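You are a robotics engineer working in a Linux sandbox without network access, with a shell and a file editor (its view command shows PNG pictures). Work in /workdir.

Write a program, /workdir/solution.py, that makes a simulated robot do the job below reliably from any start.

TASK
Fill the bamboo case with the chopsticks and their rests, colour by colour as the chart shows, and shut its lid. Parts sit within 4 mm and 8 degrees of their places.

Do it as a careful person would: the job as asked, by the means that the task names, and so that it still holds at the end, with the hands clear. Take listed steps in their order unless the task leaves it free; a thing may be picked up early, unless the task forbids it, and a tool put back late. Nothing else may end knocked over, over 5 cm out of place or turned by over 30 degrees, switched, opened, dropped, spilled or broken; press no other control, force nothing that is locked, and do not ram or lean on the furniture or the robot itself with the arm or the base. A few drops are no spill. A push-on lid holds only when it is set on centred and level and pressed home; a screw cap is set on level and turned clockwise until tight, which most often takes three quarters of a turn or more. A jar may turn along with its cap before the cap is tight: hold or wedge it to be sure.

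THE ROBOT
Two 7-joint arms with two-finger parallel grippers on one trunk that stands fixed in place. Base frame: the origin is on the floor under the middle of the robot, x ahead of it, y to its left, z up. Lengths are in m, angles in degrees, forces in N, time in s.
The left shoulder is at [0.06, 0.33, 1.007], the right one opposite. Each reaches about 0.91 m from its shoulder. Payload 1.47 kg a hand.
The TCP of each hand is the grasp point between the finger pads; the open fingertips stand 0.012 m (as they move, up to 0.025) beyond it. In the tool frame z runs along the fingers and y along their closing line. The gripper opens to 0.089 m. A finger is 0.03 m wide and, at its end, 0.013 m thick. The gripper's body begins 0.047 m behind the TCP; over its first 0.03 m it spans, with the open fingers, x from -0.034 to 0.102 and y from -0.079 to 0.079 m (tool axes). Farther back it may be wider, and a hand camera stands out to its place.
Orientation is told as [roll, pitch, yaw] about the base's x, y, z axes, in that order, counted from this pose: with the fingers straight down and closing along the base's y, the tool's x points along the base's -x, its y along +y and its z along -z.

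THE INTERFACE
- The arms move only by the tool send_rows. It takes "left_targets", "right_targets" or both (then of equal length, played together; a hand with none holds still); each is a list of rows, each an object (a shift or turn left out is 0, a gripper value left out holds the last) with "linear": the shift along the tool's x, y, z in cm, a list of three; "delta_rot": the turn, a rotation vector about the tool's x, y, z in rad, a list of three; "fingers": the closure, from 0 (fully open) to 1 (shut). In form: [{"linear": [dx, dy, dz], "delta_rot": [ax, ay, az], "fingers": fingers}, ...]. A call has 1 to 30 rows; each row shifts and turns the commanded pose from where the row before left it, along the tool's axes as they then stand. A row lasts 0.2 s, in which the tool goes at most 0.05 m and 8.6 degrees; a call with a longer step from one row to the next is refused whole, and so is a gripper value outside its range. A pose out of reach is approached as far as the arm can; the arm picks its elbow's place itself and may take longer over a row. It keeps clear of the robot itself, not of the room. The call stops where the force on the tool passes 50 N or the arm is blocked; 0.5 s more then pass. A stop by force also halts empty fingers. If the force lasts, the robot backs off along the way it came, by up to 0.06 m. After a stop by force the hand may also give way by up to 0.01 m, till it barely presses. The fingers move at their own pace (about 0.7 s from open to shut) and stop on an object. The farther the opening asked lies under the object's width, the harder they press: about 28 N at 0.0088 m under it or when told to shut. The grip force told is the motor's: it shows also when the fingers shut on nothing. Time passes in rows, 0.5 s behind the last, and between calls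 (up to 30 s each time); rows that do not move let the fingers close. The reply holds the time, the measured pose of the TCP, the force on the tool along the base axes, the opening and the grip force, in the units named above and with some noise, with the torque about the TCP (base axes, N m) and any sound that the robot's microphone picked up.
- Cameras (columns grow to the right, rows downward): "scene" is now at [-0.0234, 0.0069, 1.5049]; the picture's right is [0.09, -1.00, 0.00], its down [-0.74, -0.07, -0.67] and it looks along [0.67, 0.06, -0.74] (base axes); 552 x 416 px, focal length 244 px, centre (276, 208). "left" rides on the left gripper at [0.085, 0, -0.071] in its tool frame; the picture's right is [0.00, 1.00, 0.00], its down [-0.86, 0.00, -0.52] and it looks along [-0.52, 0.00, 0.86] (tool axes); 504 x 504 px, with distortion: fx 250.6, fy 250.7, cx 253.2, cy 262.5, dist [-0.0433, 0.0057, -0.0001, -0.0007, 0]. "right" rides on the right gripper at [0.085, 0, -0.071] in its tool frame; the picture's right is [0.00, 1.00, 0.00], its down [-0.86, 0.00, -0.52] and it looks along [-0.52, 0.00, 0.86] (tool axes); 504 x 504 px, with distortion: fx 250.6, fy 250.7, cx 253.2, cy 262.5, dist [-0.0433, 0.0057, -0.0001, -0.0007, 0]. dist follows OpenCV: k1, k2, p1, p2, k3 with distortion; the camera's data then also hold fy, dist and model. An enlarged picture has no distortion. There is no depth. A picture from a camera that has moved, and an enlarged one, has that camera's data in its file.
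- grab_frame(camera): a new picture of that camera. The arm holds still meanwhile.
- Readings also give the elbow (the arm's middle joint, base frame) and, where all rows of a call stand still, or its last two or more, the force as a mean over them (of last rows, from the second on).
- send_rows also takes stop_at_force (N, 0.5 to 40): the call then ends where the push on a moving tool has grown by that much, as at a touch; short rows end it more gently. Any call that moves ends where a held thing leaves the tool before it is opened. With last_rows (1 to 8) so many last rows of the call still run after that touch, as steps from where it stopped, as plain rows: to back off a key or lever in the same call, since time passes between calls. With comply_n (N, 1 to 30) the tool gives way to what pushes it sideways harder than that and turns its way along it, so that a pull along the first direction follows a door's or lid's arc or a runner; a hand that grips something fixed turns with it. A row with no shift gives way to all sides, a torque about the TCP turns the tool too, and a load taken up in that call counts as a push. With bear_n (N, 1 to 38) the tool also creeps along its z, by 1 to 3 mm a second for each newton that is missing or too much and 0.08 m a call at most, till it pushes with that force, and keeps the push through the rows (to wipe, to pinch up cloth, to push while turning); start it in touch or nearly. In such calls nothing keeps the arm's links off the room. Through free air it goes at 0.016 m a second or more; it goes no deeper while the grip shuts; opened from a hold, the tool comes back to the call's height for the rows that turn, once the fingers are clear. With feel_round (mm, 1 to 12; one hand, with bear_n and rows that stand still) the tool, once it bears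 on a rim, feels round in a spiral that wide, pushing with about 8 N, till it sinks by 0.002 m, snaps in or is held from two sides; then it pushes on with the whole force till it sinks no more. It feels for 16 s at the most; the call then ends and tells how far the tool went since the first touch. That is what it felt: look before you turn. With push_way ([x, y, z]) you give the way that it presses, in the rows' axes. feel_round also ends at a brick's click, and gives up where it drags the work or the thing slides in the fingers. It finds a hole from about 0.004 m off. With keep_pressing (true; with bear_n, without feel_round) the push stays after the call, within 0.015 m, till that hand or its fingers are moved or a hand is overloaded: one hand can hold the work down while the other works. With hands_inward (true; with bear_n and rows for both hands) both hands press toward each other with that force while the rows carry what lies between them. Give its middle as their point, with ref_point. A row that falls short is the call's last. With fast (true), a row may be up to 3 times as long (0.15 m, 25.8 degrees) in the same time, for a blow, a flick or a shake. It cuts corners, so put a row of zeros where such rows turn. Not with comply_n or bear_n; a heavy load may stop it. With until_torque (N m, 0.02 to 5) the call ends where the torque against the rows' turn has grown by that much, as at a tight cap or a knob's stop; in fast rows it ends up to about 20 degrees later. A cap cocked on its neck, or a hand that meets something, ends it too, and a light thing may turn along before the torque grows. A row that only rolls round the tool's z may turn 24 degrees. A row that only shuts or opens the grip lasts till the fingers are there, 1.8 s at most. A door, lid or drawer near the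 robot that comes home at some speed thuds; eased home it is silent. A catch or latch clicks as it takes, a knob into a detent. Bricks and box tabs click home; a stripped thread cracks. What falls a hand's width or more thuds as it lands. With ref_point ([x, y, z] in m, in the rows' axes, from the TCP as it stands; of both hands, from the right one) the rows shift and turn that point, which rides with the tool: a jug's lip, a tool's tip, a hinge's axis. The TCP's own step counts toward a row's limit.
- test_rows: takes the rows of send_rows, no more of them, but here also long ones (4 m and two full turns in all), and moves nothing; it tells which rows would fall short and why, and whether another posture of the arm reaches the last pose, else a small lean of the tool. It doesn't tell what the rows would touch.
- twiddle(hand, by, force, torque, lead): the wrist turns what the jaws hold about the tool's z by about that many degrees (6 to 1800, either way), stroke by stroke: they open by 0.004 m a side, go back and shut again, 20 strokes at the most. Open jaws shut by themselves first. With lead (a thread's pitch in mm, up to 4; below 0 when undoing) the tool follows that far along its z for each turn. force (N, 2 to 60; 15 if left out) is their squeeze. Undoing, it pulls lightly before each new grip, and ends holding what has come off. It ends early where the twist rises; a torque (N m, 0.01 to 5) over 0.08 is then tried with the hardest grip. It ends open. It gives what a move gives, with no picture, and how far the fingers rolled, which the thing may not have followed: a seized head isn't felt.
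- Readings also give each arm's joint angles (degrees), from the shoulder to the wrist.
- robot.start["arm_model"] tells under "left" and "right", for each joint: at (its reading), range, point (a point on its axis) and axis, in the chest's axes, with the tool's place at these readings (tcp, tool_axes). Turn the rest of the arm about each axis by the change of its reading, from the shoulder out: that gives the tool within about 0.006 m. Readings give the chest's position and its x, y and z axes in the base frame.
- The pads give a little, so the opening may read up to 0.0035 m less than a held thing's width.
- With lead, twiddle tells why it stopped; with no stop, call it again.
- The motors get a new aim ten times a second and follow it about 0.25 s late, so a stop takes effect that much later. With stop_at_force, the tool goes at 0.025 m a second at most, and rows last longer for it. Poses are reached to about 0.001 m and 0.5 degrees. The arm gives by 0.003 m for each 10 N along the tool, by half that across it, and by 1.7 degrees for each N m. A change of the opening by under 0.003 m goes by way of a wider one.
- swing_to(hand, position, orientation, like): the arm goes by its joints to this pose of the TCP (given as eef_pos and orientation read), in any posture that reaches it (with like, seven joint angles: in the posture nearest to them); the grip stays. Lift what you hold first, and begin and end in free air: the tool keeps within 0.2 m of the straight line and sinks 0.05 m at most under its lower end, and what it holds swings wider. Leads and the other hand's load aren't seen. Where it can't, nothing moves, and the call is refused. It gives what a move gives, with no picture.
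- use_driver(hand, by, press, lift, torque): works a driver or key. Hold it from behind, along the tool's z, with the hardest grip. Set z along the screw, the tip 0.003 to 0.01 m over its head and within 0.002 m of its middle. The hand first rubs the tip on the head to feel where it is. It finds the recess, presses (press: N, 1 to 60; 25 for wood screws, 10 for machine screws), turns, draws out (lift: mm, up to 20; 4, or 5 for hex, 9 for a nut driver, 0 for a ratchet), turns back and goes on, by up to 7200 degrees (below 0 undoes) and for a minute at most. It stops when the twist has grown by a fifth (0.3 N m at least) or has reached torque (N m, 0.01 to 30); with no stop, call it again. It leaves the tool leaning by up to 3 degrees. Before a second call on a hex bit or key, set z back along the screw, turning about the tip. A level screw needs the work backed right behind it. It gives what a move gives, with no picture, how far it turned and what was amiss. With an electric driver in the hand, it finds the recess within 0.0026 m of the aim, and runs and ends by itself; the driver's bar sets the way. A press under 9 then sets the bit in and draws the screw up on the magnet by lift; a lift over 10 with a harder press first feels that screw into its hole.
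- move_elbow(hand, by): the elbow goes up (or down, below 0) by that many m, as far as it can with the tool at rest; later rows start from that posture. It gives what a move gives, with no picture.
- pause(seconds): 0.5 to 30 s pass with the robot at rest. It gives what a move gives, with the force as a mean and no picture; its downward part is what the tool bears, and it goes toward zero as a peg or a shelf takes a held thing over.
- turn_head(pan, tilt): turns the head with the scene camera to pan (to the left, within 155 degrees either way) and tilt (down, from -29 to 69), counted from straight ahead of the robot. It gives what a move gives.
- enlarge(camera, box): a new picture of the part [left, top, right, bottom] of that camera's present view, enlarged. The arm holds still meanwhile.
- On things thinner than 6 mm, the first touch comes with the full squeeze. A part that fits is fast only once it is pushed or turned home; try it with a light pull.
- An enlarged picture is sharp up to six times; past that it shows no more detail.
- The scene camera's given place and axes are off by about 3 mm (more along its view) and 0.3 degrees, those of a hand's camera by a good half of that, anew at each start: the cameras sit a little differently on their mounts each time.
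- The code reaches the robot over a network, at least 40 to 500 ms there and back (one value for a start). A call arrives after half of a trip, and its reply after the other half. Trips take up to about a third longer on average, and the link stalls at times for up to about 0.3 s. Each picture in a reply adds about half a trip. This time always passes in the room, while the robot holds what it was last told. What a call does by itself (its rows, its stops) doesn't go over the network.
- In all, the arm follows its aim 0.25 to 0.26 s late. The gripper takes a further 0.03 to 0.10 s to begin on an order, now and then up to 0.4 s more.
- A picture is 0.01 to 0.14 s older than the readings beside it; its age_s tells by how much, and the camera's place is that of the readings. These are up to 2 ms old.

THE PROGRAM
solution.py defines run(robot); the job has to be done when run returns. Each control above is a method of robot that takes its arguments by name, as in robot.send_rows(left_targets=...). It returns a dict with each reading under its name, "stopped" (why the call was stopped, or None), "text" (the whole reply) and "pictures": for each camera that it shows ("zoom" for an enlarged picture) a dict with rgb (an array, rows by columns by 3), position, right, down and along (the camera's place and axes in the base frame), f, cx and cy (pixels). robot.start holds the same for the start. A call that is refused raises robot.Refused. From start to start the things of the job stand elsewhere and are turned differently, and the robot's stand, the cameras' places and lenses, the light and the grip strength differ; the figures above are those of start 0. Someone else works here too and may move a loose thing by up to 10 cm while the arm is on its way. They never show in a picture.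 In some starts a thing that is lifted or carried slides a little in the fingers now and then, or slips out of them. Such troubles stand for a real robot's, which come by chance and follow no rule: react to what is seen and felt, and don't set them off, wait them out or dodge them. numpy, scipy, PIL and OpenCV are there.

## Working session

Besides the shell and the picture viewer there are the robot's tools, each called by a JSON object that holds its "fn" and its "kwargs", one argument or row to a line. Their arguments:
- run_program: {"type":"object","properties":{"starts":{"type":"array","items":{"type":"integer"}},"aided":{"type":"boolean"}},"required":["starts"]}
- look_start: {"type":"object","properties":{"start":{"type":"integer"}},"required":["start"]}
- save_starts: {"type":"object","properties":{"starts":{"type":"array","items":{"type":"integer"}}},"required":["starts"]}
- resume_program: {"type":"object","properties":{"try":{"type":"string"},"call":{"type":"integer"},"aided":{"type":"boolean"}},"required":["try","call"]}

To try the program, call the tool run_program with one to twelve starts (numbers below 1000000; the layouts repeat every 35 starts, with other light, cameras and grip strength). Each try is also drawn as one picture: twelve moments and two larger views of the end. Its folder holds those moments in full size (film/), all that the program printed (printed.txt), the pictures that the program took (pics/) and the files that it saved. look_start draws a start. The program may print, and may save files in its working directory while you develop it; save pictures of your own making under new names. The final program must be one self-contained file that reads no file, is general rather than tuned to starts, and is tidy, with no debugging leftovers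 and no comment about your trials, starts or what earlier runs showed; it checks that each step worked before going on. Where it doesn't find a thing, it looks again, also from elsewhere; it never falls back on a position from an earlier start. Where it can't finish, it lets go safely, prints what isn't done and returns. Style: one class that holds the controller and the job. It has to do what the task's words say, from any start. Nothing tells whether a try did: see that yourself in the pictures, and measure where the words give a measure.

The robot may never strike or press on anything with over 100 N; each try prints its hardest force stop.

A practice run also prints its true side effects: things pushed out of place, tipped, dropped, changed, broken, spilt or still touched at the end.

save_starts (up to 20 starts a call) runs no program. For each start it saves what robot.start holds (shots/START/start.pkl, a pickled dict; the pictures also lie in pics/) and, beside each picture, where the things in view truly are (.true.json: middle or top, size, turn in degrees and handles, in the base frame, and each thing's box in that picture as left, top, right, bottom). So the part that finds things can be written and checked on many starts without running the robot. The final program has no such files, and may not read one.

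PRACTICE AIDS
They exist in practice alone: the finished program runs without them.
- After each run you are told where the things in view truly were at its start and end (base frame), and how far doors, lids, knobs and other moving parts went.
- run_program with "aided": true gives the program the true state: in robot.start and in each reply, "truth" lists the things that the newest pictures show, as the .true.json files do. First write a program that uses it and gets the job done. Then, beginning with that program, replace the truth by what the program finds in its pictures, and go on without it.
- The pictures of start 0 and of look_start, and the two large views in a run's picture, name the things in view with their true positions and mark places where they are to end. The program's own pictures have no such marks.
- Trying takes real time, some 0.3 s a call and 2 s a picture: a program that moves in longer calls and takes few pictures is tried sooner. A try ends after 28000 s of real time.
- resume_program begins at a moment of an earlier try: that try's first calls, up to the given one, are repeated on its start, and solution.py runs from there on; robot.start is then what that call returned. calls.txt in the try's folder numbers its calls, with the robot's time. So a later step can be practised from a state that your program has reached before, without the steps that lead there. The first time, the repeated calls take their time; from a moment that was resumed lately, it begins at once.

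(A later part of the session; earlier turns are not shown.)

```bash
cd /workdir; ls -la; ls src runs; wc -l src/*.py offline.py lib0.py meas.py
```

```text
total 3084
drwxr-xr-x  7 agent agent    4096 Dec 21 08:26 .
drwxr-xr-x 22 root  root     4096 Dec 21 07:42 ..
-rw-r--r--  1 agent agent     989 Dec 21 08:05 fit28.pkl
-rw-r--r--  1 agent agent    2200 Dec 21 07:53 lib0.py
-rw-r--r--  1 agent agent 1072901 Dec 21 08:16 m.png
-rw-r--r--  1 agent agent 1997957 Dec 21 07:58 m2.png
-rw-r--r--  1 agent agent    5484 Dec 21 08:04 meas.py
-rw-r--r--  1 agent agent    1529 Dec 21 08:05 meas2.py
-rw-r--r--  1 agent agent    1313 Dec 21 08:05 meas3.py
-rw-r--r--  1 agent agent     638 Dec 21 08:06 meas4.py
-rw-r--r--  1 agent agent     401 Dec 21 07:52 mont.py
-rw-r--r--  1 agent agent    2190 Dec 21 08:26 offline.py
drwxr-xr-x  2 agent agent    4096 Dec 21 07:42 pics
-rw-r--r--  1 agent agent    1086 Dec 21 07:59 rect.py
drwxr-xr-x 10 agent agent    4096 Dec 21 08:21 runs
drwxr-xr-x 37 agent agent    4096 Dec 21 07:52 shots
-rw-r--r--  1 agent agent    4162 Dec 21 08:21 solution.py
drwxr-xr-x  2 agent agent    4096 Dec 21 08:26 src
drwxr-xr-x  3 agent agent    4096 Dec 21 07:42 start0
-rw-r--r--  1 agent agent    1010 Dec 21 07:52 tab.py
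runs:
002_start1
004_start0
005_start0
006_start28
007_start28
008_start20
009_start28
010_start6

src:
a_head.py
b_motion.py
c_plan.py
   84 src/a_head.py
  265 src/b_motion.py
  101 src/c_plan.py
   38 offline.py
   37 lib0.py
   91 meas.py
  616 total
```

```bash
cd /workdir; cat src/a_head.py; cat src/b_motion.py
```

```text
"""Packs a bamboo gift case with chopsticks and rests as its chart shows, and shuts the lid."""
from itertools import permutations, product
from types import SimpleNamespace as Record

import cv2
import numpy as np
from scipy.spatial.transform import Rotation

MM = 0.001
UP = np.array([0.0, 0.0, 1.0])
FINGERS_DOWN = np.diag([-1.0, 1.0, -1.0])
HANDS = {"left": 1, "right": -1}
COLOURS = ("red", "yellow", "green", "blue", "black")

# The arm and its gripper.
UPPER_ARM, FOREARM, FOREARM_KINK = 0.2977, 0.3512, np.radians(12.7)
WRIST_BACK, WRIST_OFFSET = 0.2468, 0.076
FULL_OPENING = 0.0888
HAND_BOXES = MM * np.array([        # x, y, z ranges in tool axes: housing, plug, camera, flange
    [-34, 34, -54, 54, -155, -46], [-56, -30, -20, 20, -120, -78],
    [30, 110, -17, 17, -125, -62], [-42, 42, -50, 50, -230, -150]])

# The case, in its own axes: u from the pockets to the coloured ends, v toward the hinge, z up.
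HALF_U, HALF_V, WALL, RIM, FLOOR = 0.153, 0.107, 0.006, 0.0268, 0.0055
DIVIDER_U, DIVIDER_TOP, RAILS_U, TEETH_TOP = -0.088, 0.0248, (-0.042, 0.108), 0.024
POCKET_U, POCKET_HALF, POCKET_TOP = -0.1168, (0.0233, 0.00925), 0.0095
ROW_PITCH, PAIR_HALF, STICK_U, STICK_Z = 0.038, 0.008, 0.0315, 0.018
HINGE_V, HINGE_Z, LID_LENGTH, LID_THICK, LID_FRAME, LID_OPEN = 0.1076, 0.0276, 0.213, 0.006, 0.02, 120.0

# The parts. A chopstick's x runs toward its coloured end, a rest's z toward its saddle.
STICK_HALF, BAND_START, BUTT_RADIUS, POINT_RADIUS = 0.1125, 0.0525, 0.0036, 0.0017
REST_HALF, SADDLE = np.array([0.022, 0.008, 0.0085]), 0.004
RACK_RAIL = 0.074


def unit(v):
    v = np.asarray(v, float)
    return v / (np.linalg.norm(v, axis=-1, keepdims=True) + 1e-12)


def turn(axis, degrees):
    """The rotation about an axis, given as a vector or as one of "x", "y", "z"."""
    axis = np.eye(3)["xyz".index(axis)] if isinstance(axis, str) else unit(axis)
    return cv2.Rodrigues(axis * np.radians(degrees))[0]


def rotvec(R):
    return Rotation.from_matrix(R).as_rotvec()


def angle_between(A, B):
    return np.degrees(np.arccos(np.clip((np.trace(A.T @ B) - 1) / 2, -1, 1)))


def level_axes(direction):
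    """Axes with x along the direction and z as nearly upward as that allows."""
    x = unit(direction)
    y = unit(np.cross(UP, x))
    return np.stack([x, y, np.cross(x, y)], 1)


def line(a, b, step):
    a, b = np.asarray(a, float), np.asarray(b, float)
    return np.linspace(a, b, int(np.linalg.norm(b - a) / step) + 2)


def stick_radius(x):
    return np.interp(x, [-STICK_HALF, BAND_START], [POINT_RADIUS, BUTT_RADIUS])


def fingertip(opening):
    """How far the fingertips stand beyond the TCP: they swing on 55 mm links."""
    return np.sqrt(0.055 ** 2 - (opening / 2 - 0.009) ** 2) - 0.0298


def box_distance(points, low, high):
    d = np.maximum(low - points, points - high)
    return np.linalg.norm(np.maximum(d, 0), axis=-1) + np.minimum(d.max(-1), 0)


def segment_distance(points, a, b):
    t = np.clip((points - a) @ (b - a) / ((b - a) @ (b - a) + 1e-12), 0, 1)
    return np.linalg.norm(points - a - t[..., None] * (b - a), axis=-1)


class CasePacker:
    """Controller and job. A pose is a pair (position, axes) in the base frame."""

    def __init__(self, robot):
        self.robot = robot
        self.reading = robot.start
        chest = np.array(robot.start["chest position"])
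        self.shoulder = {h: chest + robot.start["arm_model"][h]["point"][0] for h in HANDS}
        self.aim = {h: self.pose(h) for h in HANDS}
        self.table = None
        self.case = None
        self.lid_angle = LID_OPEN
        self.parts = []
        self.fixtures = []

    # ------------------------------------------------------------------ moving the arms

    def pose(self, hand):
        turned = Rotation.from_euler("xyz", self.reading[hand + "_orientation"], degrees=True)
        return np.array(self.reading[hand + "_eef_pos"]), turned.as_matrix() @ FINGERS_DOWN

    def opening(self, hand):
        return self.reading[hand + "_grip_width"]

    @staticmethod
    def rows(start, path, step, degrees):
        """Rows that lead from the start through the poses of the path."""
        rows = []
        p, R = start
        for q, S in path:
            spin = rotvec(R.T @ S)
            count = int(max(np.linalg.norm(q - p) / step, np.degrees(np.linalg.norm(spin)) / degrees)) + 1
            for _ in range(count):
                rows.append({"linear": (100 * R.T @ (q - p) / count).tolist(), "delta_rot": (spin / count).tolist()})
                R = R @ cv2.Rodrigues(spin / count)[0]
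            p, R = q, S
        return rows

    def move(self, hand, path, step=0.04, opening=None, touch=None):
        """Follows the path. Tells whether the hand came to its end."""
        rows = self.rows(self.aim[hand], path, step, 8.0) + [{"linear": [0.0, 0.0, 0.0]}]
        if opening is not None:
            rows[0]["fingers"] = float(np.clip(1 - opening / FULL_OPENING, 0, 1))
        options = {"stop_at_force": touch} if touch else {}
        for first in range(0, len(rows), 30):
            self.reading = self.robot.send_rows(**{hand + "_targets": rows[first:first + 30]}, **options)
            if self.reading["stopped"]:
                break
        p, R = self.pose(hand)
        arrived = (not self.reading["stopped"] and np.linalg.norm(p - path[-1][0]) < 0.005
                   and angle_between(R, path[-1][1]) < 2.0)
        self.aim[hand] = path[-1] if arrived else (p, R)
        return arrived

    def settle(self, hand, goal, within=0.0004, tries=4):
        """Trims the aim until the hand, with the slack in its joints, really stands at the goal."""
        for _ in range(tries):
            p, R = self.pose(hand)
            miss = goal[0] - p
            if np.linalg.norm(miss * [1, 1, 0.6]) < within and angle_between(R, goal[1]) < 0.45:
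                return
            aim_p, aim_R = self.aim[hand]
            self.move(hand, [(aim_p + miss, goal[1] @ R.T @ aim_R)], step=0.01)

    def glide(self, hand, shift, step=0.01, touch=None):
        p, R = self.aim[hand]
        return self.move(hand, [(p + shift, R)], step=step, touch=touch)

    def set_fingers(self, hand, opening):
        closure = float(np.clip(1 - opening / FULL_OPENING, 0, 1))
        self.reading = self.robot.send_rows(**{hand + "_targets": [{"fingers": closure}]})
        return self.opening(hand)

    def within_reach(self, hand, path):
        """Asks the robot whether it can follow the path from where the hand stands."""
        keep = np.unique(np.linspace(0, len(path) - 1, min(len(path), 30)).round().astype(int))
        rows = self.rows(self.aim[hand], [path[i] for i in keep], 10.0, 360.0)
        try:
            return "fall short" not in self.robot.test_rows(**{hand + "_targets": rows})["text"]
        except self.robot.Refused:
            return False

    # ------------------------------------------------------------------ what the arms can do

    def posture(self, hand, pose):
        """Wrist and elbow of the arm with its elbow up, and the strain (0 is easy) of that posture."""
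        p, R = pose
        shoulder, z = self.shoulder[hand], R[:, 2]
        crown = p - WRIST_BACK * z
        forearm = crown - shoulder
        for i in range(3):
            inward = -unit(forearm - (forearm @ z) * z)
            wrist = crown + WRIST_OFFSET * inward
            span = np.linalg.norm(wrist - shoulder)
            if i == 0:
                stretch = span
                if stretch > 0.638 or stretch < 0.2:
                    return None
            along = (wrist - shoulder) / span
            above = unit(UP - along[2] * along)
            x = min((span ** 2 + UPPER_ARM ** 2 - FOREARM ** 2) / (2 * span), UPPER_ARM)
            rise = np.sqrt(UPPER_ARM ** 2 - x ** 2)
            slope = np.arctan2(rise, span - x) + FOREARM_KINK
            forearm = np.cos(slope) * along - np.sin(slope) * above
        bend = np.degrees(np.arccos(np.clip(forearm @ z, -1, 1)))
        twist = np.degrees(np.arccos(np.clip(inward @ R[:, 0], -1, 1)))
        if bend < 18 or twist < 22 or inward @ (crown - shoulder) > 0:
            return None
        strain = max(0, stretch - 0.61) / 0.03 + max(0, 50 - twist) / 25 + max(0, 30 - bend) / 12
        return Record(crown=crown, wrist=wrist, elbow=shoulder + x * along + rise * above, strain=strain)

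    def heading(self, hand, pose):
        """The tool's lean (a rotation vector) and its yaw, unwrapped so that the last joint can follow."""
        p, R = pose
        axis = np.cross(-UP, R[:, 2])
        lean = unit(axis) * np.arctan2(np.linalg.norm(axis), -R[2, 2])
        x = cv2.Rodrigues(-lean)[0] @ R[:, 0]
        reach = p - WRIST_BACK * R[:, 2] - self.shoulder[hand]
        bearing = np.degrees(np.arctan2(reach[1], reach[0]))
        return lean, bearing + (np.degrees(np.arctan2(-x[1], -x[0])) - bearing) % 360

    def blend(self, hand, a, b):
        """Poses from a to b, turning the way that keeps the last joint off its ends."""
        (lean_a, yaw_a), (lean_b, yaw_b) = self.heading(hand, a), self.heading(hand, b)
        turning = abs(yaw_b - yaw_a) + np.degrees(np.linalg.norm(lean_b - lean_a))
        count = int(max(np.linalg.norm(b[0] - a[0]) / 0.03, turning / 7.5)) + 1
        return [(a[0] + t * (b[0] - a[0]),
                 cv2.Rodrigues(lean_a + t * (lean_b - lean_a))[0] @ turn("z", yaw_a + t * (yaw_b - yaw_a)) @ FINGERS_DOWN)
                for t in np.arange(1, count + 1) / count]

    # ------------------------------------------------------------------ what stands in the way

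    def from_case(self, points):
        p, R = self.case
        return p + np.asarray(points, float) @ R.T

    def to_case(self, points):
        p, R = self.case
        return (np.asarray(points, float) - p) @ R

    @staticmethod
    def lid_point(u, radius, depth, degrees):
        """A point of the lid in the case's axes; depth counts from its inner face outward."""
        c, s = np.cos(np.radians(degrees)), np.sin(np.radians(degrees))
        return np.stack(np.broadcast_arrays(u, HINGE_V - radius * c + depth * s, HINGE_Z + radius * s + depth * c), -1)

    @staticmethod
    def balls(points, radius):
        points = np.asarray(points).reshape(-1, 3)
        return np.column_stack([points, np.broadcast_to(radius, len(points))])

    def part_balls(self, part, pose=None):
        p, R = pose or part.pose
        if part.kind == "chopstick":
            x = np.linspace(-STICK_HALF + 0.002, STICK_HALF - 0.002, 56)
            return self.balls(p + x[:, None] * R[:, 0], stick_radius(x))
        grid = np.array(list(product(np.linspace(-1, 1, 9), (-1, 0, 1), (-1, 0, 1))))
        return self.balls(p + (grid * (REST_HALF - 0.002)) @ R.T, 0.002)

    def lid_balls(self, degrees, step=0.008):
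        r = LID_THICK / 2
        u, radius = np.meshgrid(line([r - HALF_U], [HALF_U - r], step), line([r], [LID_LENGTH - r], step))
        return self.balls(self.from_case(self.lid_point(u, radius, r, degrees)), r)

    def obstacles(self, without=None, lid=True):
        """Everything known on the table, as balls (x, y, z, radius)."""
        r = 0.001
        bars = [(side * (HALF_U - WALL / 2), RIM) for side in (-1, 1)]
        bars += [(DIVIDER_U, DIVIDER_TOP)] + [(u, TEETH_TOP) for u in RAILS_U]
        edges = [line((u + e, -HALF_V, top - r), (u + e, HALF_V, top - r), 0.004) for u, top in bars for e in (-0.002, 0.002)]
        edges += [line((-HALF_U, side * v, RIM - r), (HALF_U, side * v, RIM - r), 0.004)
                  for side in (-1, 1) for v in (HALF_V - r, HALF_V - WALL + r)]
        balls = [self.balls(self.from_case(np.vstack(edges)), r)] + self.fixtures
        balls += [self.part_balls(part) for part in self.parts if part is not without and part.pose]
        return np.vstack(balls + ([self.lid_balls(self.lid_angle)] if lid else []))

    def ground(self, points):
        """The height of the table, or of the case's floor, under the points."""
        u, v, _ = self.to_case(points).T
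        inside = (abs(u) < HALF_U) & (abs(v) < HALF_V)
        return self.table + np.where(inside, np.where(u < DIVIDER_U, POCKET_TOP, FLOOR), 0.0)

    @staticmethod
    def finger_distance(local, opening):
        """Distances of points, given in tool axes, from the two fingers."""
        tip = fingertip(opening)
        folded = np.column_stack([abs(local[:, :2]), local[:, 2]])
        thickness = 0.010 + np.clip(0.25 * (tip - local[:, 2]), 0, 0.0033)
        high = np.column_stack(np.broadcast_arrays(0.0155, opening / 2 + thickness, tip))
        return box_distance(folded, np.array([-1, opening / 2, -0.05]), high)

    def clearance(self, hand, pose, opening, balls, load=None):
        """The least room round the fingers, the load (a segment in tool axes) and, less a margin, the arm."""
        p, R = pose
        arm = self.posture(hand, pose)
        if arm is None:
            return -1.0
        tip = fingertip(opening)
        corners = np.array([(x, y * (opening / 2 + 0.010), tip) for x in (-0.0145, 0.0145) for y in (-1, 1)]) @ R.T + p
        room = (corners[:, 2] - self.ground(corners)).min() + 0.001
        boxes = np.vstack([HAND_BOXES, [-0.014, 0.014, -opening / 2 - 0.039, opening / 2 + 0.039, -0.05, tip - 0.038]])
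        low, high = boxes[:, ::2], boxes[:, 1::2]
        room = min(room, p[2] + np.minimum(low * R[2], high * R[2]).sum(1).min() - self.table - 0.012)
        local = (balls[:, :3] - p) @ R
        near = (local[:, 0] ** 2 + local[:, 1] ** 2 < 0.17 ** 2) & (local[:, 2] < 0.1)
        if near.any():
            points, radii = local[near], balls[near, 3]
            room = min(room, (self.finger_distance(points, opening) - radii).min())
            back = points[:, 2] < 0.02
            if back.any():
                room = min(room, (box_distance(points[back, None], low, high).min(1) - radii[back]).min() - 0.005)
            if load is not None:
                room = min(room, (segment_distance(points, load[0], load[1]) - radii).min() - load[2])
        tall = balls[balls[:, 2] > min(arm.crown[2], arm.wrist[2]) - 0.13]
        if len(tall):
            links = ((arm.crown, arm.crown - 0.02 * R[:, 2], 0.062), (arm.crown, arm.wrist, 0.062), (arm.wrist, arm.elbow, 0.07))
            room = min([room] + [(segment_distance(tall[:, :3], a, b) - tall[:, 3]).min() - r - 0.008 for a, b, r in links])
        return min(room, min(arm.crown[2], arm.wrist[2]) - self.table - 0.1)

    def route(self, hand, start, goal, opening, balls, load=None):
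        """A low and free path between two poses, or None."""
        need = min(0.012, *(self.clearance(hand, end, opening, balls, load) - 0.002 for end in (start, goal)))
        need = max(need, -0.004)

        def free(path):
            return all(self.clearance(hand, pose, opening, balls, load) >= need for pose in path)

        def leg(end, rise, pull, backward):
            p, R = end
            way = -R[:, 2] / max(-R[2, 2], 0.6) if backward else UP
            home = unit((self.shoulder[hand] - p) * [1, 1, 0])
            return p + max(0.0, self.table + rise - p[2]) * way + pull * home, R

        legs = {}
        for rise, pull in sorted(product((0.09, 0.14, 0.2, 0.27, 0.32), (0.0, 0.06, 0.13, 0.2)), key=sum):
            for choice in product(product((0, 1), (False, True)), repeat=2):
                vias = []
                for i, (end, (pulled, backward)) in enumerate(zip((start, goal), choice)):
                    key = (i, rise, pull * pulled, backward)
                    if key not in legs:
                        via = leg(end, *key[1:])
                        legs[key] = via if free(self.blend(hand, end, via)[::-1]) else None
                    vias.append(legs[key])
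                if None in vias or (pull > 0) != bool(choice[0][0] or choice[1][0]):
                    continue
                middle = self.blend(hand, *vias)
                if free(middle[len(middle) // 2::-1]) and free(middle[len(middle) // 2 + 1:]):
                    return self.blend(hand, start, vias[0]) + middle + self.blend(hand, vias[1], goal)
        return None

    def travel(self, hand, goal, opening=None, part=None):
        """Takes the hand, with the part that it holds, round the obstacles to the goal."""
        width = self.opening(hand) if opening is None else max(opening, self.opening(hand))
        path = self.route(hand, self.aim[hand], goal, width, self.obstacles(without=part),
                          self.load(part, part.in_hand) if part else None)
        return path is not None and self.move(hand, path, opening=opening)

    def park(self, hand):
        side = HANDS[hand]
        spot = np.array([0.33, self.shoulder[hand][1] + 0.23 * side, self.table + 0.31])
        goal = spot, turn("z", 180.0) @ FINGERS_DOWN
        if np.linalg.norm(self.aim[hand][0] - spot) > 0.02:
            self.travel(hand, goal)
```

```bash
cd /workdir; cat src/c_plan.py; cat offline.py; cat lib0.py; cat meas.py
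```

```text
    # ------------------------------------------------------------------ choosing grips

    @staticmethod
    def load(part, in_hand):
        """The held part as a thick segment in tool axes."""
        p, R = in_hand
        half, radius = (STICK_HALF, BUTT_RADIUS) if part.kind == "chopstick" else (0.016, 0.012)
        return p - half * R[:, 0], p + half * R[:, 0], radius

    @staticmethod
    def grips(part):
        """Ways to hold the part: the tool's pose in the part's axes, the width there, and a cost."""
        stick = part.kind == "chopstick"
        spots = (-0.045, -0.025, 0.0, 0.025, 0.045) if stick else (0.0,)
        grips = []
        for side, spot, pitch in product((0, 180), spots, (0, -10, 10, -20, 20, -30, 30)):
            R = turn("y", pitch) @ turn("z", side) @ FINGERS_DOWN
            slant = abs(np.sin(np.radians(pitch)))
            width = 2 * float(stick_radius(spot)) if stick else 2 * REST_HALF[1]
            depth = 0.0038 + 0.003 * slant if stick else 0.0015
            tips = np.array([spot + (0 if stick else -0.012 * R[0, 2]), 0, 0.014 * slant - depth])
            cost = (pitch / 18) ** 2 + (((spot - 0.01) / 0.045) ** 2 if stick else 0)
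            grips.append(Record(pose=(tips - fingertip(width) * R[:, 2], R), width=width, cost=cost))
        return sorted(grips, key=lambda grip: grip.cost)

    @staticmethod
    def hand_pose(part_pose, grip, roll=0.0):
        (p, R), (q, S) = part_pose, grip.pose
        R = R @ turn("x", roll)
        return p + R @ q, R @ S

    @staticmethod
    def backed(pose, distance, rise=0.0):
        return pose[0] - distance * pose[1][:, 2] + rise * UP, pose[1]

    def best_pick(self, hand, part, grip, balls):
        """The easiest way to take the part with this grip: a round stick may be taken at any roll."""
        best = None
        for roll in (0, -10, 10, -20, 20, -27, 27, -34, 34, -41, 41) if part.kind == "chopstick" else (0,):
            cost = (roll / 20) ** 2
            pose = self.hand_pose(part.pose, grip, roll)
            lifted = self.backed(pose, 0.0, 0.012)
            stations = [pose, lifted, self.backed(lifted, 0.04), self.backed(pose, 0.06)]
            arms = [self.posture(hand, station) for station in stations]
            if None in arms or (best and cost + arms[0].strain >= best.cost):
                continue
            for gap, price in ((0.010, 0.0), (0.006, 0.7), (0.0035, 2.5)):
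                opening = grip.width + gap
                room = self.clearance(hand, pose, opening, balls)
                if room > 0.0008:
                    room = min([room] + [self.clearance(hand, station, opening, balls) for station in stations[1:]])
                total = cost + price + arms[0].strain + max(0, 0.003 - room) / 0.001
                if room > 0.0008 and (best is None or total < best.cost):
                    best = Record(roll=roll, opening=opening, cost=total)
                if room > 0.003:
                    break
        return best

    def best_drop(self, hand, part, grip, seat, balls):
        """The gentlest way to let the part go at its seat: its roll there, and its height over the seat."""
        stick = part.kind == "chopstick"
        rolls = (0, -7, 7, -14, 14, -21, 21, -28, 28) if stick else (0, -4, 4, -8, 8, -11, 11)
        heights = (0.001, 0.0025, 0.004, 0.0055, 0.007) if stick else (0.0,)
        opening = grip.width + 0.0035
        best = None
        for flip, roll in product((0,) if stick else (0, 180), rolls):
            cost = (roll / (25 if stick else 4)) ** 2
            base = seat[0] + (0 if stick else REST_HALF[1] * abs(np.sin(np.radians(roll)))) * UP
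            pose = self.hand_pose((base, seat[1] @ turn("z", flip)), grip, roll)
            arms = [self.posture(hand, station) for station in (pose, self.backed(pose, 0, 0.03), self.backed(pose, 0.05))]
            if None in arms:
                continue
            for height in heights:
                total = cost + arms[0].strain + height / 0.002
                if best and total >= best.cost:
                    break
                room = self.clearance(hand, self.backed(pose, 0, height), opening, balls)
                total += max(0, 0.002 - room) / 0.0005
                if room > 0.0002 and (best is None or total < best.cost):
                    best = Record(pose=(base + height * UP, seat[1] @ turn("z", flip)), roll=roll, cost=total)
        return best

    def plan_transfer(self, part, seat, hands=tuple(HANDS)):
        """Plans, best first, that take the part to the seat with one hand."""
        balls = self.obstacles(without=part)
        plans = []
        for grip, hand in product(self.grips(part), hands):
            if len(plans) > 2 and grip.cost + 0.5 >= sorted(plan.cost for plan in plans)[2]:
                break
            pick = self.best_pick(hand, part, grip, balls)
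            drop = pick and self.best_drop(hand, part, grip, seat, balls)
            if drop:
                plans.append(Record(hand=hand, grip=grip, pick=pick, drop=drop, cost=grip.cost + pick.cost + drop.cost))
        return sorted(plans, key=lambda plan: plan.cost)

    def seat(self, kind, row, side=0):
        """Where a part belongs. Row 0 is at the hinge; side tells a pair's two slots apart."""
        v = (2 - row) * ROW_PITCH + side * PAIR_HALF
        place = (STICK_U, v, STICK_Z) if kind == "chopstick" else (POCKET_U, v, FLOOR + REST_HALF[2])
        return self.from_case(place), self.case[1]

import sys,pickle,json,time,types,numpy as np
src=''.join(open('src/'+f).read() for f in ['a_head.py','b_motion.py','c_plan.py'])
exec(src)
class Rob: pass
def truth(s):
    T={}
    for c in ['scene','left','right']:
        for t in json.load(open(f'shots/{s}/pics/000_{c}.true.json'))['things']: T[(t['name'],tuple(t['centre']))]=t
    return list(T.values())
def make(s):
    r=Rob(); r.start=pickle.load(open(f'shots/{s}/start.pkl','rb')); j=CasePacker(r); j.table=0.74
    for t in truth(s):
        c=np.array(t['centre']); R=turn('z',t['yaw'])
        if 'case' in t['name']: j.case=(np.array([c[0],c[1],0.74]),R)
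        else:
            kind='rest' if t['name'].endswith('rest') else 'chopstick'; c[2]=0.7485 if kind=='rest' else 0.758
            j.parts.append(Record(kind=kind,colour=t['name'].split()[0],pose=(c,R)))
            if kind=='chopstick':
                for e in (-1,1): j.fixtures.append(j.balls(c+line((e*RACK_RAIL,-0.014,0.003),(e*RACK_RAIL,0.014,0.003),0.004)@R.T,0.003))
    return j
if __name__=='__main__':
  for s in map(int,sys.argv[1:]):
    j=make(s); t0=time.time(); o=[]
    for row,col in enumerate(COLOURS):
        st=sorted([p for p in j.parts if p.colour==col and p.kind=='chopstick'],key=lambda p:-p.pose[0][1])
        rs=[p for p in j.parts if p.colour==col and p.kind=='rest']
        for p,side in zip(st+rs,(1,-1,0)):
            seat=j.seat(p.kind,row,side); P=j.plan_transfer(p,seat)
            if not P: o.append(f'**{col[:3]}{side} NONE**')
            else:
                q=P[0]; pitch=np.degrees(np.arcsin(q.grip.pose[1][0,2]))
                a=j.backed(j.hand_pose(p.pose,q.grip,q.pick.roll),0.04,0.012); b=j.backed(j.hand_pose(q.drop.pose,q.grip,q.drop.roll),0,0.03)
                gp,gR=q.grip.pose
                path=j.route(q.hand,a,b,q.grip.width,j.obstacles(without=p),j.load(p,(-gR.T@gp,gR.T)))
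                h='NOPATH' if path is None else '%.0f'%(100*(max(x[0][2] for x in path)-0.74))
                o.append(f"{q.hand[0]}{q.cost:.0f}:p{pitch:.0f}/r{q.pick.roll}/{q.drop.roll}/h{(q.drop.pose[0][2]-seat[0][2])*1000:.0f}/{h}")
            p.pose=seat
    print(s,'%.0fs'%(time.time()-t0),' '.join(o),flush=True)
import numpy as np, cv2, pickle
from scipy.spatial.transform import Rotation as Rot
R0=np.diag([-1.,1.,-1.])
def ori2R(o): return Rot.from_euler('xyz',o,degrees=True).as_matrix()@R0
def R2ori(R): return Rot.from_matrix(R@R0.T).as_euler('xyz',degrees=True)
class B:
    def __init__(s,robot):
        s.r=robot; s.last=robot.start; s.n=0
    def pose(s,h): return np.array(s.last[h+'_eef_pos']),ori2R(s.last[h+'_orientation'])
    def rows(s,h,p,R,step=0.045,ang=8.0,fingers=None,n=None):
        p0,Ra=s.pose(h); rv=Rot.from_matrix(Ra.T@R).as_rotvec()
        n=n or int(max(1,np.ceil(np.linalg.norm(p-p0)/step),np.ceil(np.degrees(np.linalg.norm(rv))/ang)))
        out=[];Rc=Ra
        for i in range(n):
            r={'linear':list(map(float,100*Rc.T@(p-p0)/n)),'delta_rot':list(map(float,rv/n))}
            if fingers is not None: r['fingers']=fingers
            out.append(r); Rc=Rc@Rot.from_rotvec(rv/n).as_matrix()
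        return out
    def go(s,h,p,o=(0,0,0),step=0.045,fingers=None,**kw):
        p=np.array(p,float);R=ori2R(o) if np.ndim(o)==1 else o
        rows=s.rows(h,p,R,step=step,fingers=fingers)
        for i in range(0,len(rows),30):
            s.last=s.r.send_rows(**{h+'_targets':rows[i:i+30]},**kw)
        print('go',h,np.round(p,4),'->',s.last[h+'_eef_pos'],s.last[h+'_orientation'],s.last['stopped'],s.last[h+'_grip_width'],s.last[h+'_contact_force'],list(s.last.get('pictures',{})),s.last['clock'])
    def save(s,name,rep,cam):
        pic=rep['pictures'][cam]; pickle.dump(pic,open(name+'.pkl','wb')); cv2.imwrite(name+'.png',np.asarray(pic['rgb'])[:,:,::-1]); return pic
    def grab(s,cam,name):
        return s.save(name,s.r.grab_frame(camera=cam),cam)
    def zoom(s,cam,box,name):
        return s.save(name,s.r.enlarge(camera=cam,box=[int(b) for b in box]),'zoom')
def proj(pic,P):
    d=np.asarray(P,float)-pic['position']; z=d@np.array(pic['along'])
    x=d@np.array(pic['right'])/z; y=d@np.array(pic['down'])/z
    if 'dist' in pic:
        k1,k2,p1,p2,k3=pic['dist']; r2=x*x+y*y; g=1+k1*r2+k2*r2*r2+k3*r2**3
        x,y=x*g+2*p1*x*y+p2*(r2+2*x*x),y*g+p1*(r2+2*y*y)+2*p2*x*y
    return np.stack([pic['cx']+pic['f']*x,pic['cy']+pic.get('fy',pic['f'])*y],-1)
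import pickle,cv2,numpy as np
from lib0 import *
from scipy.optimize import least_squares
from scipy.ndimage import map_coordinates
L=lambda n:pickle.load(open(n+'.pkl','rb'))
def corr(pic,d):
    q=dict(pic); A=np.stack([pic['right'],pic['down'],pic['along']],1)
    q['position']=pic['position']+A@d[:3]; A=A@Rot.from_rotvec(d[3:]).as_matrix()
    q['right'],q['down'],q['along']=A.T; return q
def c2w(c,P):
    a=np.radians(c[2]);P=np.asarray(P,float)
    return np.stack([c[0]+P[...,0]*np.cos(a)-P[...,1]*np.sin(a),c[1]+P[...,0]*np.sin(a)+P[...,1]*np.cos(a),P[...,2]+0.74],-1)
def w2c(c,P):
    a=np.radians(c[2]);d=np.asarray(P,float)-[c[0],c[1],0.74]
    return np.stack([d[...,0]*np.cos(a)+d[...,1]*np.sin(a),-d[...,0]*np.sin(a)+d[...,1]*np.cos(a),d[...,2]],-1)
G0=dict(W=153,D=107,t=6,H=26.5,F=5,d0=-91,d1=-85,dH=23,r0=-50,r1=-44,s0=102,s1=108,rH=14,tH=23,pH=9,p0=-143,p1=-96,pw=9.5,pitch=38,lid=122,LL=214,Lw=18,Lt=8,hv=107,hz=27)
def model(g):
    E=[];B=[]
    W,D,t,H,F=g['W'],g['D'],g['t'],g['H'],g['F']
    def loop(u0,u1,v0,v1,z):
        E.extend([((u0,v0,z),(u1,v0,z)),((u1,v0,z),(u1,v1,z)),((u1,v1,z),(u0,v1,z)),((u0,v1,z),(u0,v0,z))])
    loop(-W,W,-D,D,H); E.pop(2); loop(-W+t,W-t,-D+t,D-t,H); loop(-W,W,-D,D,0)
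    B+= [(-W,-W+t,-D,D,0,H),(W-t,W,-D,D,0,H),(-W,W,-D,-D+t,0,H),(-W,W,D-t,D,0,H),(-W,W,-D,D,0,F)]
    Di=D-t
    for a,b in [(g['d1'],g['r0']),(g['r1'],g['s0']),(g['s1'],W-t)]: loop(a,b,-Di,Di,F)
    loop(g['d0'],g['d1'],-Di,Di,g['dH']); B.append((g['d0'],g['d1'],-D,D,0,g['dH']))
    B.append((g['r0'],g['r1'],-D,D,0,g['tH']));B.append((g['s0'],g['s1'],-D,D,0,g['tH']))
    ed=[-Di]
    for k in range(-2,3):
        v=k*g['pitch']; loop(g['p0'],g['p1'],v-g['pw'],v+g['pw'],g['pH']);loop(g['p0'],g['p1'],v-g['pw'],v+g['pw'],F); ed+=[v-g['pw'],v+g['pw']]
    ed.append(Di)
    for a,b in zip(ed[::2],ed[1::2]): B.append((-W,g['d0'],a,b,0,g['pH']))
    B+=[(-W,g['p0'],-D,D,0,g['pH']),(g['p1'],g['d0'],-D,D,0,g['pH'])]
    a=np.radians(g['lid'])
    def lp(u,s,n): return (u,g['hv']-s*np.cos(a)+n*np.sin(a),g['hz']+s*np.sin(a)+n*np.cos(a))
    for sg in (-1,1):
        for u in (W,W-g['Lw']):
            for n in (0,g['Lt']): E.append((lp(sg*u,25,n),lp(sg*u,g['LL']-25,n)))
    for s in (g['Lw'],g['LL']-g['Lw'],g['LL']): E.append((lp(-W+25,s,0),lp(W-25,s,0)))
    return np.array(E,float)/1000,np.array(B,float)/1000
def visible(P,C,B):
    d=C-P; lo=B[:,::2]+1e-4; hi=B[:,1::2]-1e-4
    t0=(lo[None]-P[:,None])/d[:,None]; t1=(hi[None]-P[:,None])/d[:,None]
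    a=np.minimum(t0,t1).max(2); b=np.maximum(t0,t1).min(2)
    return ~((b>a)&(b>0.004)).any(1)
def search(img,u,n,r,tn):
    s=np.arange(-r-1,r+1.01,0.5); prof=0
    for o in (-2,0,2):
        q=u[:,None]+s[None,:,None]*n[:,None]+o*tn[:,None]-0.5
        prof=prof+cv2.remap(img,q[...,0].astype('f4'),q[...,1].astype('f4'),cv2.INTER_LINEAR)/3
    g=np.linalg.norm(prof[:,4:]-prof[:,:-4],axis=2); s=s[2:-2]
    k=(g*np.exp(-0.5*(s/r)**2)).argmax(1).clip(1,len(s)-2); i=np.arange(len(u))
    a,b,c=g[i,k-1],g[i,k],g[i,k+1]; ok=(b>=a)&(b>=c)
    return s[k]+0.5*np.clip(0.5*(a-c)/np.minimum(a-2*b+c,-1e-6),-1,1),b*ok
def fit(pics,c0,g,free,its=(10,7,5,3,3,2)):
    x=np.r_[c0,np.zeros(6),[g[k] for k in free]]
    imgs=[cv2.GaussianBlur(p['rgb'].astype('f4'),(0,0),0.6) for p in pics]
    fr=np.linspace(0.08,0.92,14)
    def pts(x):
        E,B=model({**g,**dict(zip(free,x[9:]))}); return (E[:,None,0]+fr[None,:,None]*(E[:,None,1]-E[:,None,0])).reshape(-1,3),np.repeat(E[:,1]-E[:,0],len(fr),0),B
    for r in its:
        P,T,B=pts(x); M=[]
        for p,im in zip(pics,imgs):
            q=corr(p,x[3:9]); Pw=c2w(x,P); u=proj(q,Pw); tn=proj(q,c2w(x,P+1e-3*T))-u; tn/=np.linalg.norm(tn,axis=1)[:,None]+1e-12; n=tn[:,::-1]*[1,-1]
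            ok=visible(P,w2c(x,q['position']),B)&((Pw-q['position'])@q['along']>0.03)&(u>12).all(1)&(u[:,0]<im.shape[1]-12)&(u[:,1]<im.shape[0]-12)
            idx=np.where(ok)[0]
            if len(idx)==0: M.append((idx,u[idx],n[idx])); continue
            off,st=search(im,u[idx],n[idx],r,tn[idx]); k=st>14; idx=idx[k]
            M.append((idx,u[idx]+off[k,None]*n[idx],n[idx]))
        x0=x.copy()
        def res(x):
            P=c2w(x,pts(x)[0])
            return np.concatenate([((proj(corr(p,x[3:9]),P[i])-m)*n).sum(1) for p,(i,m,n) in zip(pics,M)]+[x[3:6]/0.005,x[6:9]/0.01,(x[9:]-x0[9:])*0.3])
        s=least_squares(res,x,loss='cauchy',f_scale=r/4,x_scale='jac'); x=s.x
        print(r,len(s.fun),np.median(abs(s.fun)).round(2),x[:3].round(4),(x[3:6]*1000).round(2),np.degrees(x[6:9]).round(2))
    print({k:round(float(v),2) for k,v in zip(free,x[9:])})
    return x,{**g,**dict(zip(free,x[9:]))}
def draw(p,x,g,sc=1.5):
    E,B=model(g);fr=np.linspace(0,1,25);P=(E[:,None,0]+fr[None,:,None]*(E[:,None,1]-E[:,None,0])).reshape(-1,3)
    q=corr(p,x[3:9]); ok=visible(P,w2c(x,q['position']),B)&((c2w(x,P)-q['position'])@q['along']>0.03)
    im=cv2.resize(p['rgb'][:,:,::-1],None,fx=sc,fy=sc,interpolation=cv2.INTER_CUBIC)
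    for u in proj(q,c2w(x,P[ok]))*sc-0.5:
        if abs(u).max()<5000: cv2.circle(im,tuple(np.round(u*16).astype(int)),12,(255,0,0),-1,cv2.LINE_AA,4)
    return im
if __name__=='__main__':
    names=['d0','d1','d2','d3','d4','d5','d6','d7','d8','d9','e1z']
    pics=[L('runs/006_start28/'+n) for n in names]
    x,g=fit(pics,[0.498,0.152,-92],G0,list(G0))
    pickle.dump((x,g),open('fit28.pkl','wb'))
    ims=[draw(pics[i],x,g) for i in (0,1,6,10)]
    cv2.imwrite('m.png',np.vstack([np.hstack(ims[:2]),np.hstack(ims[2:])]))
```

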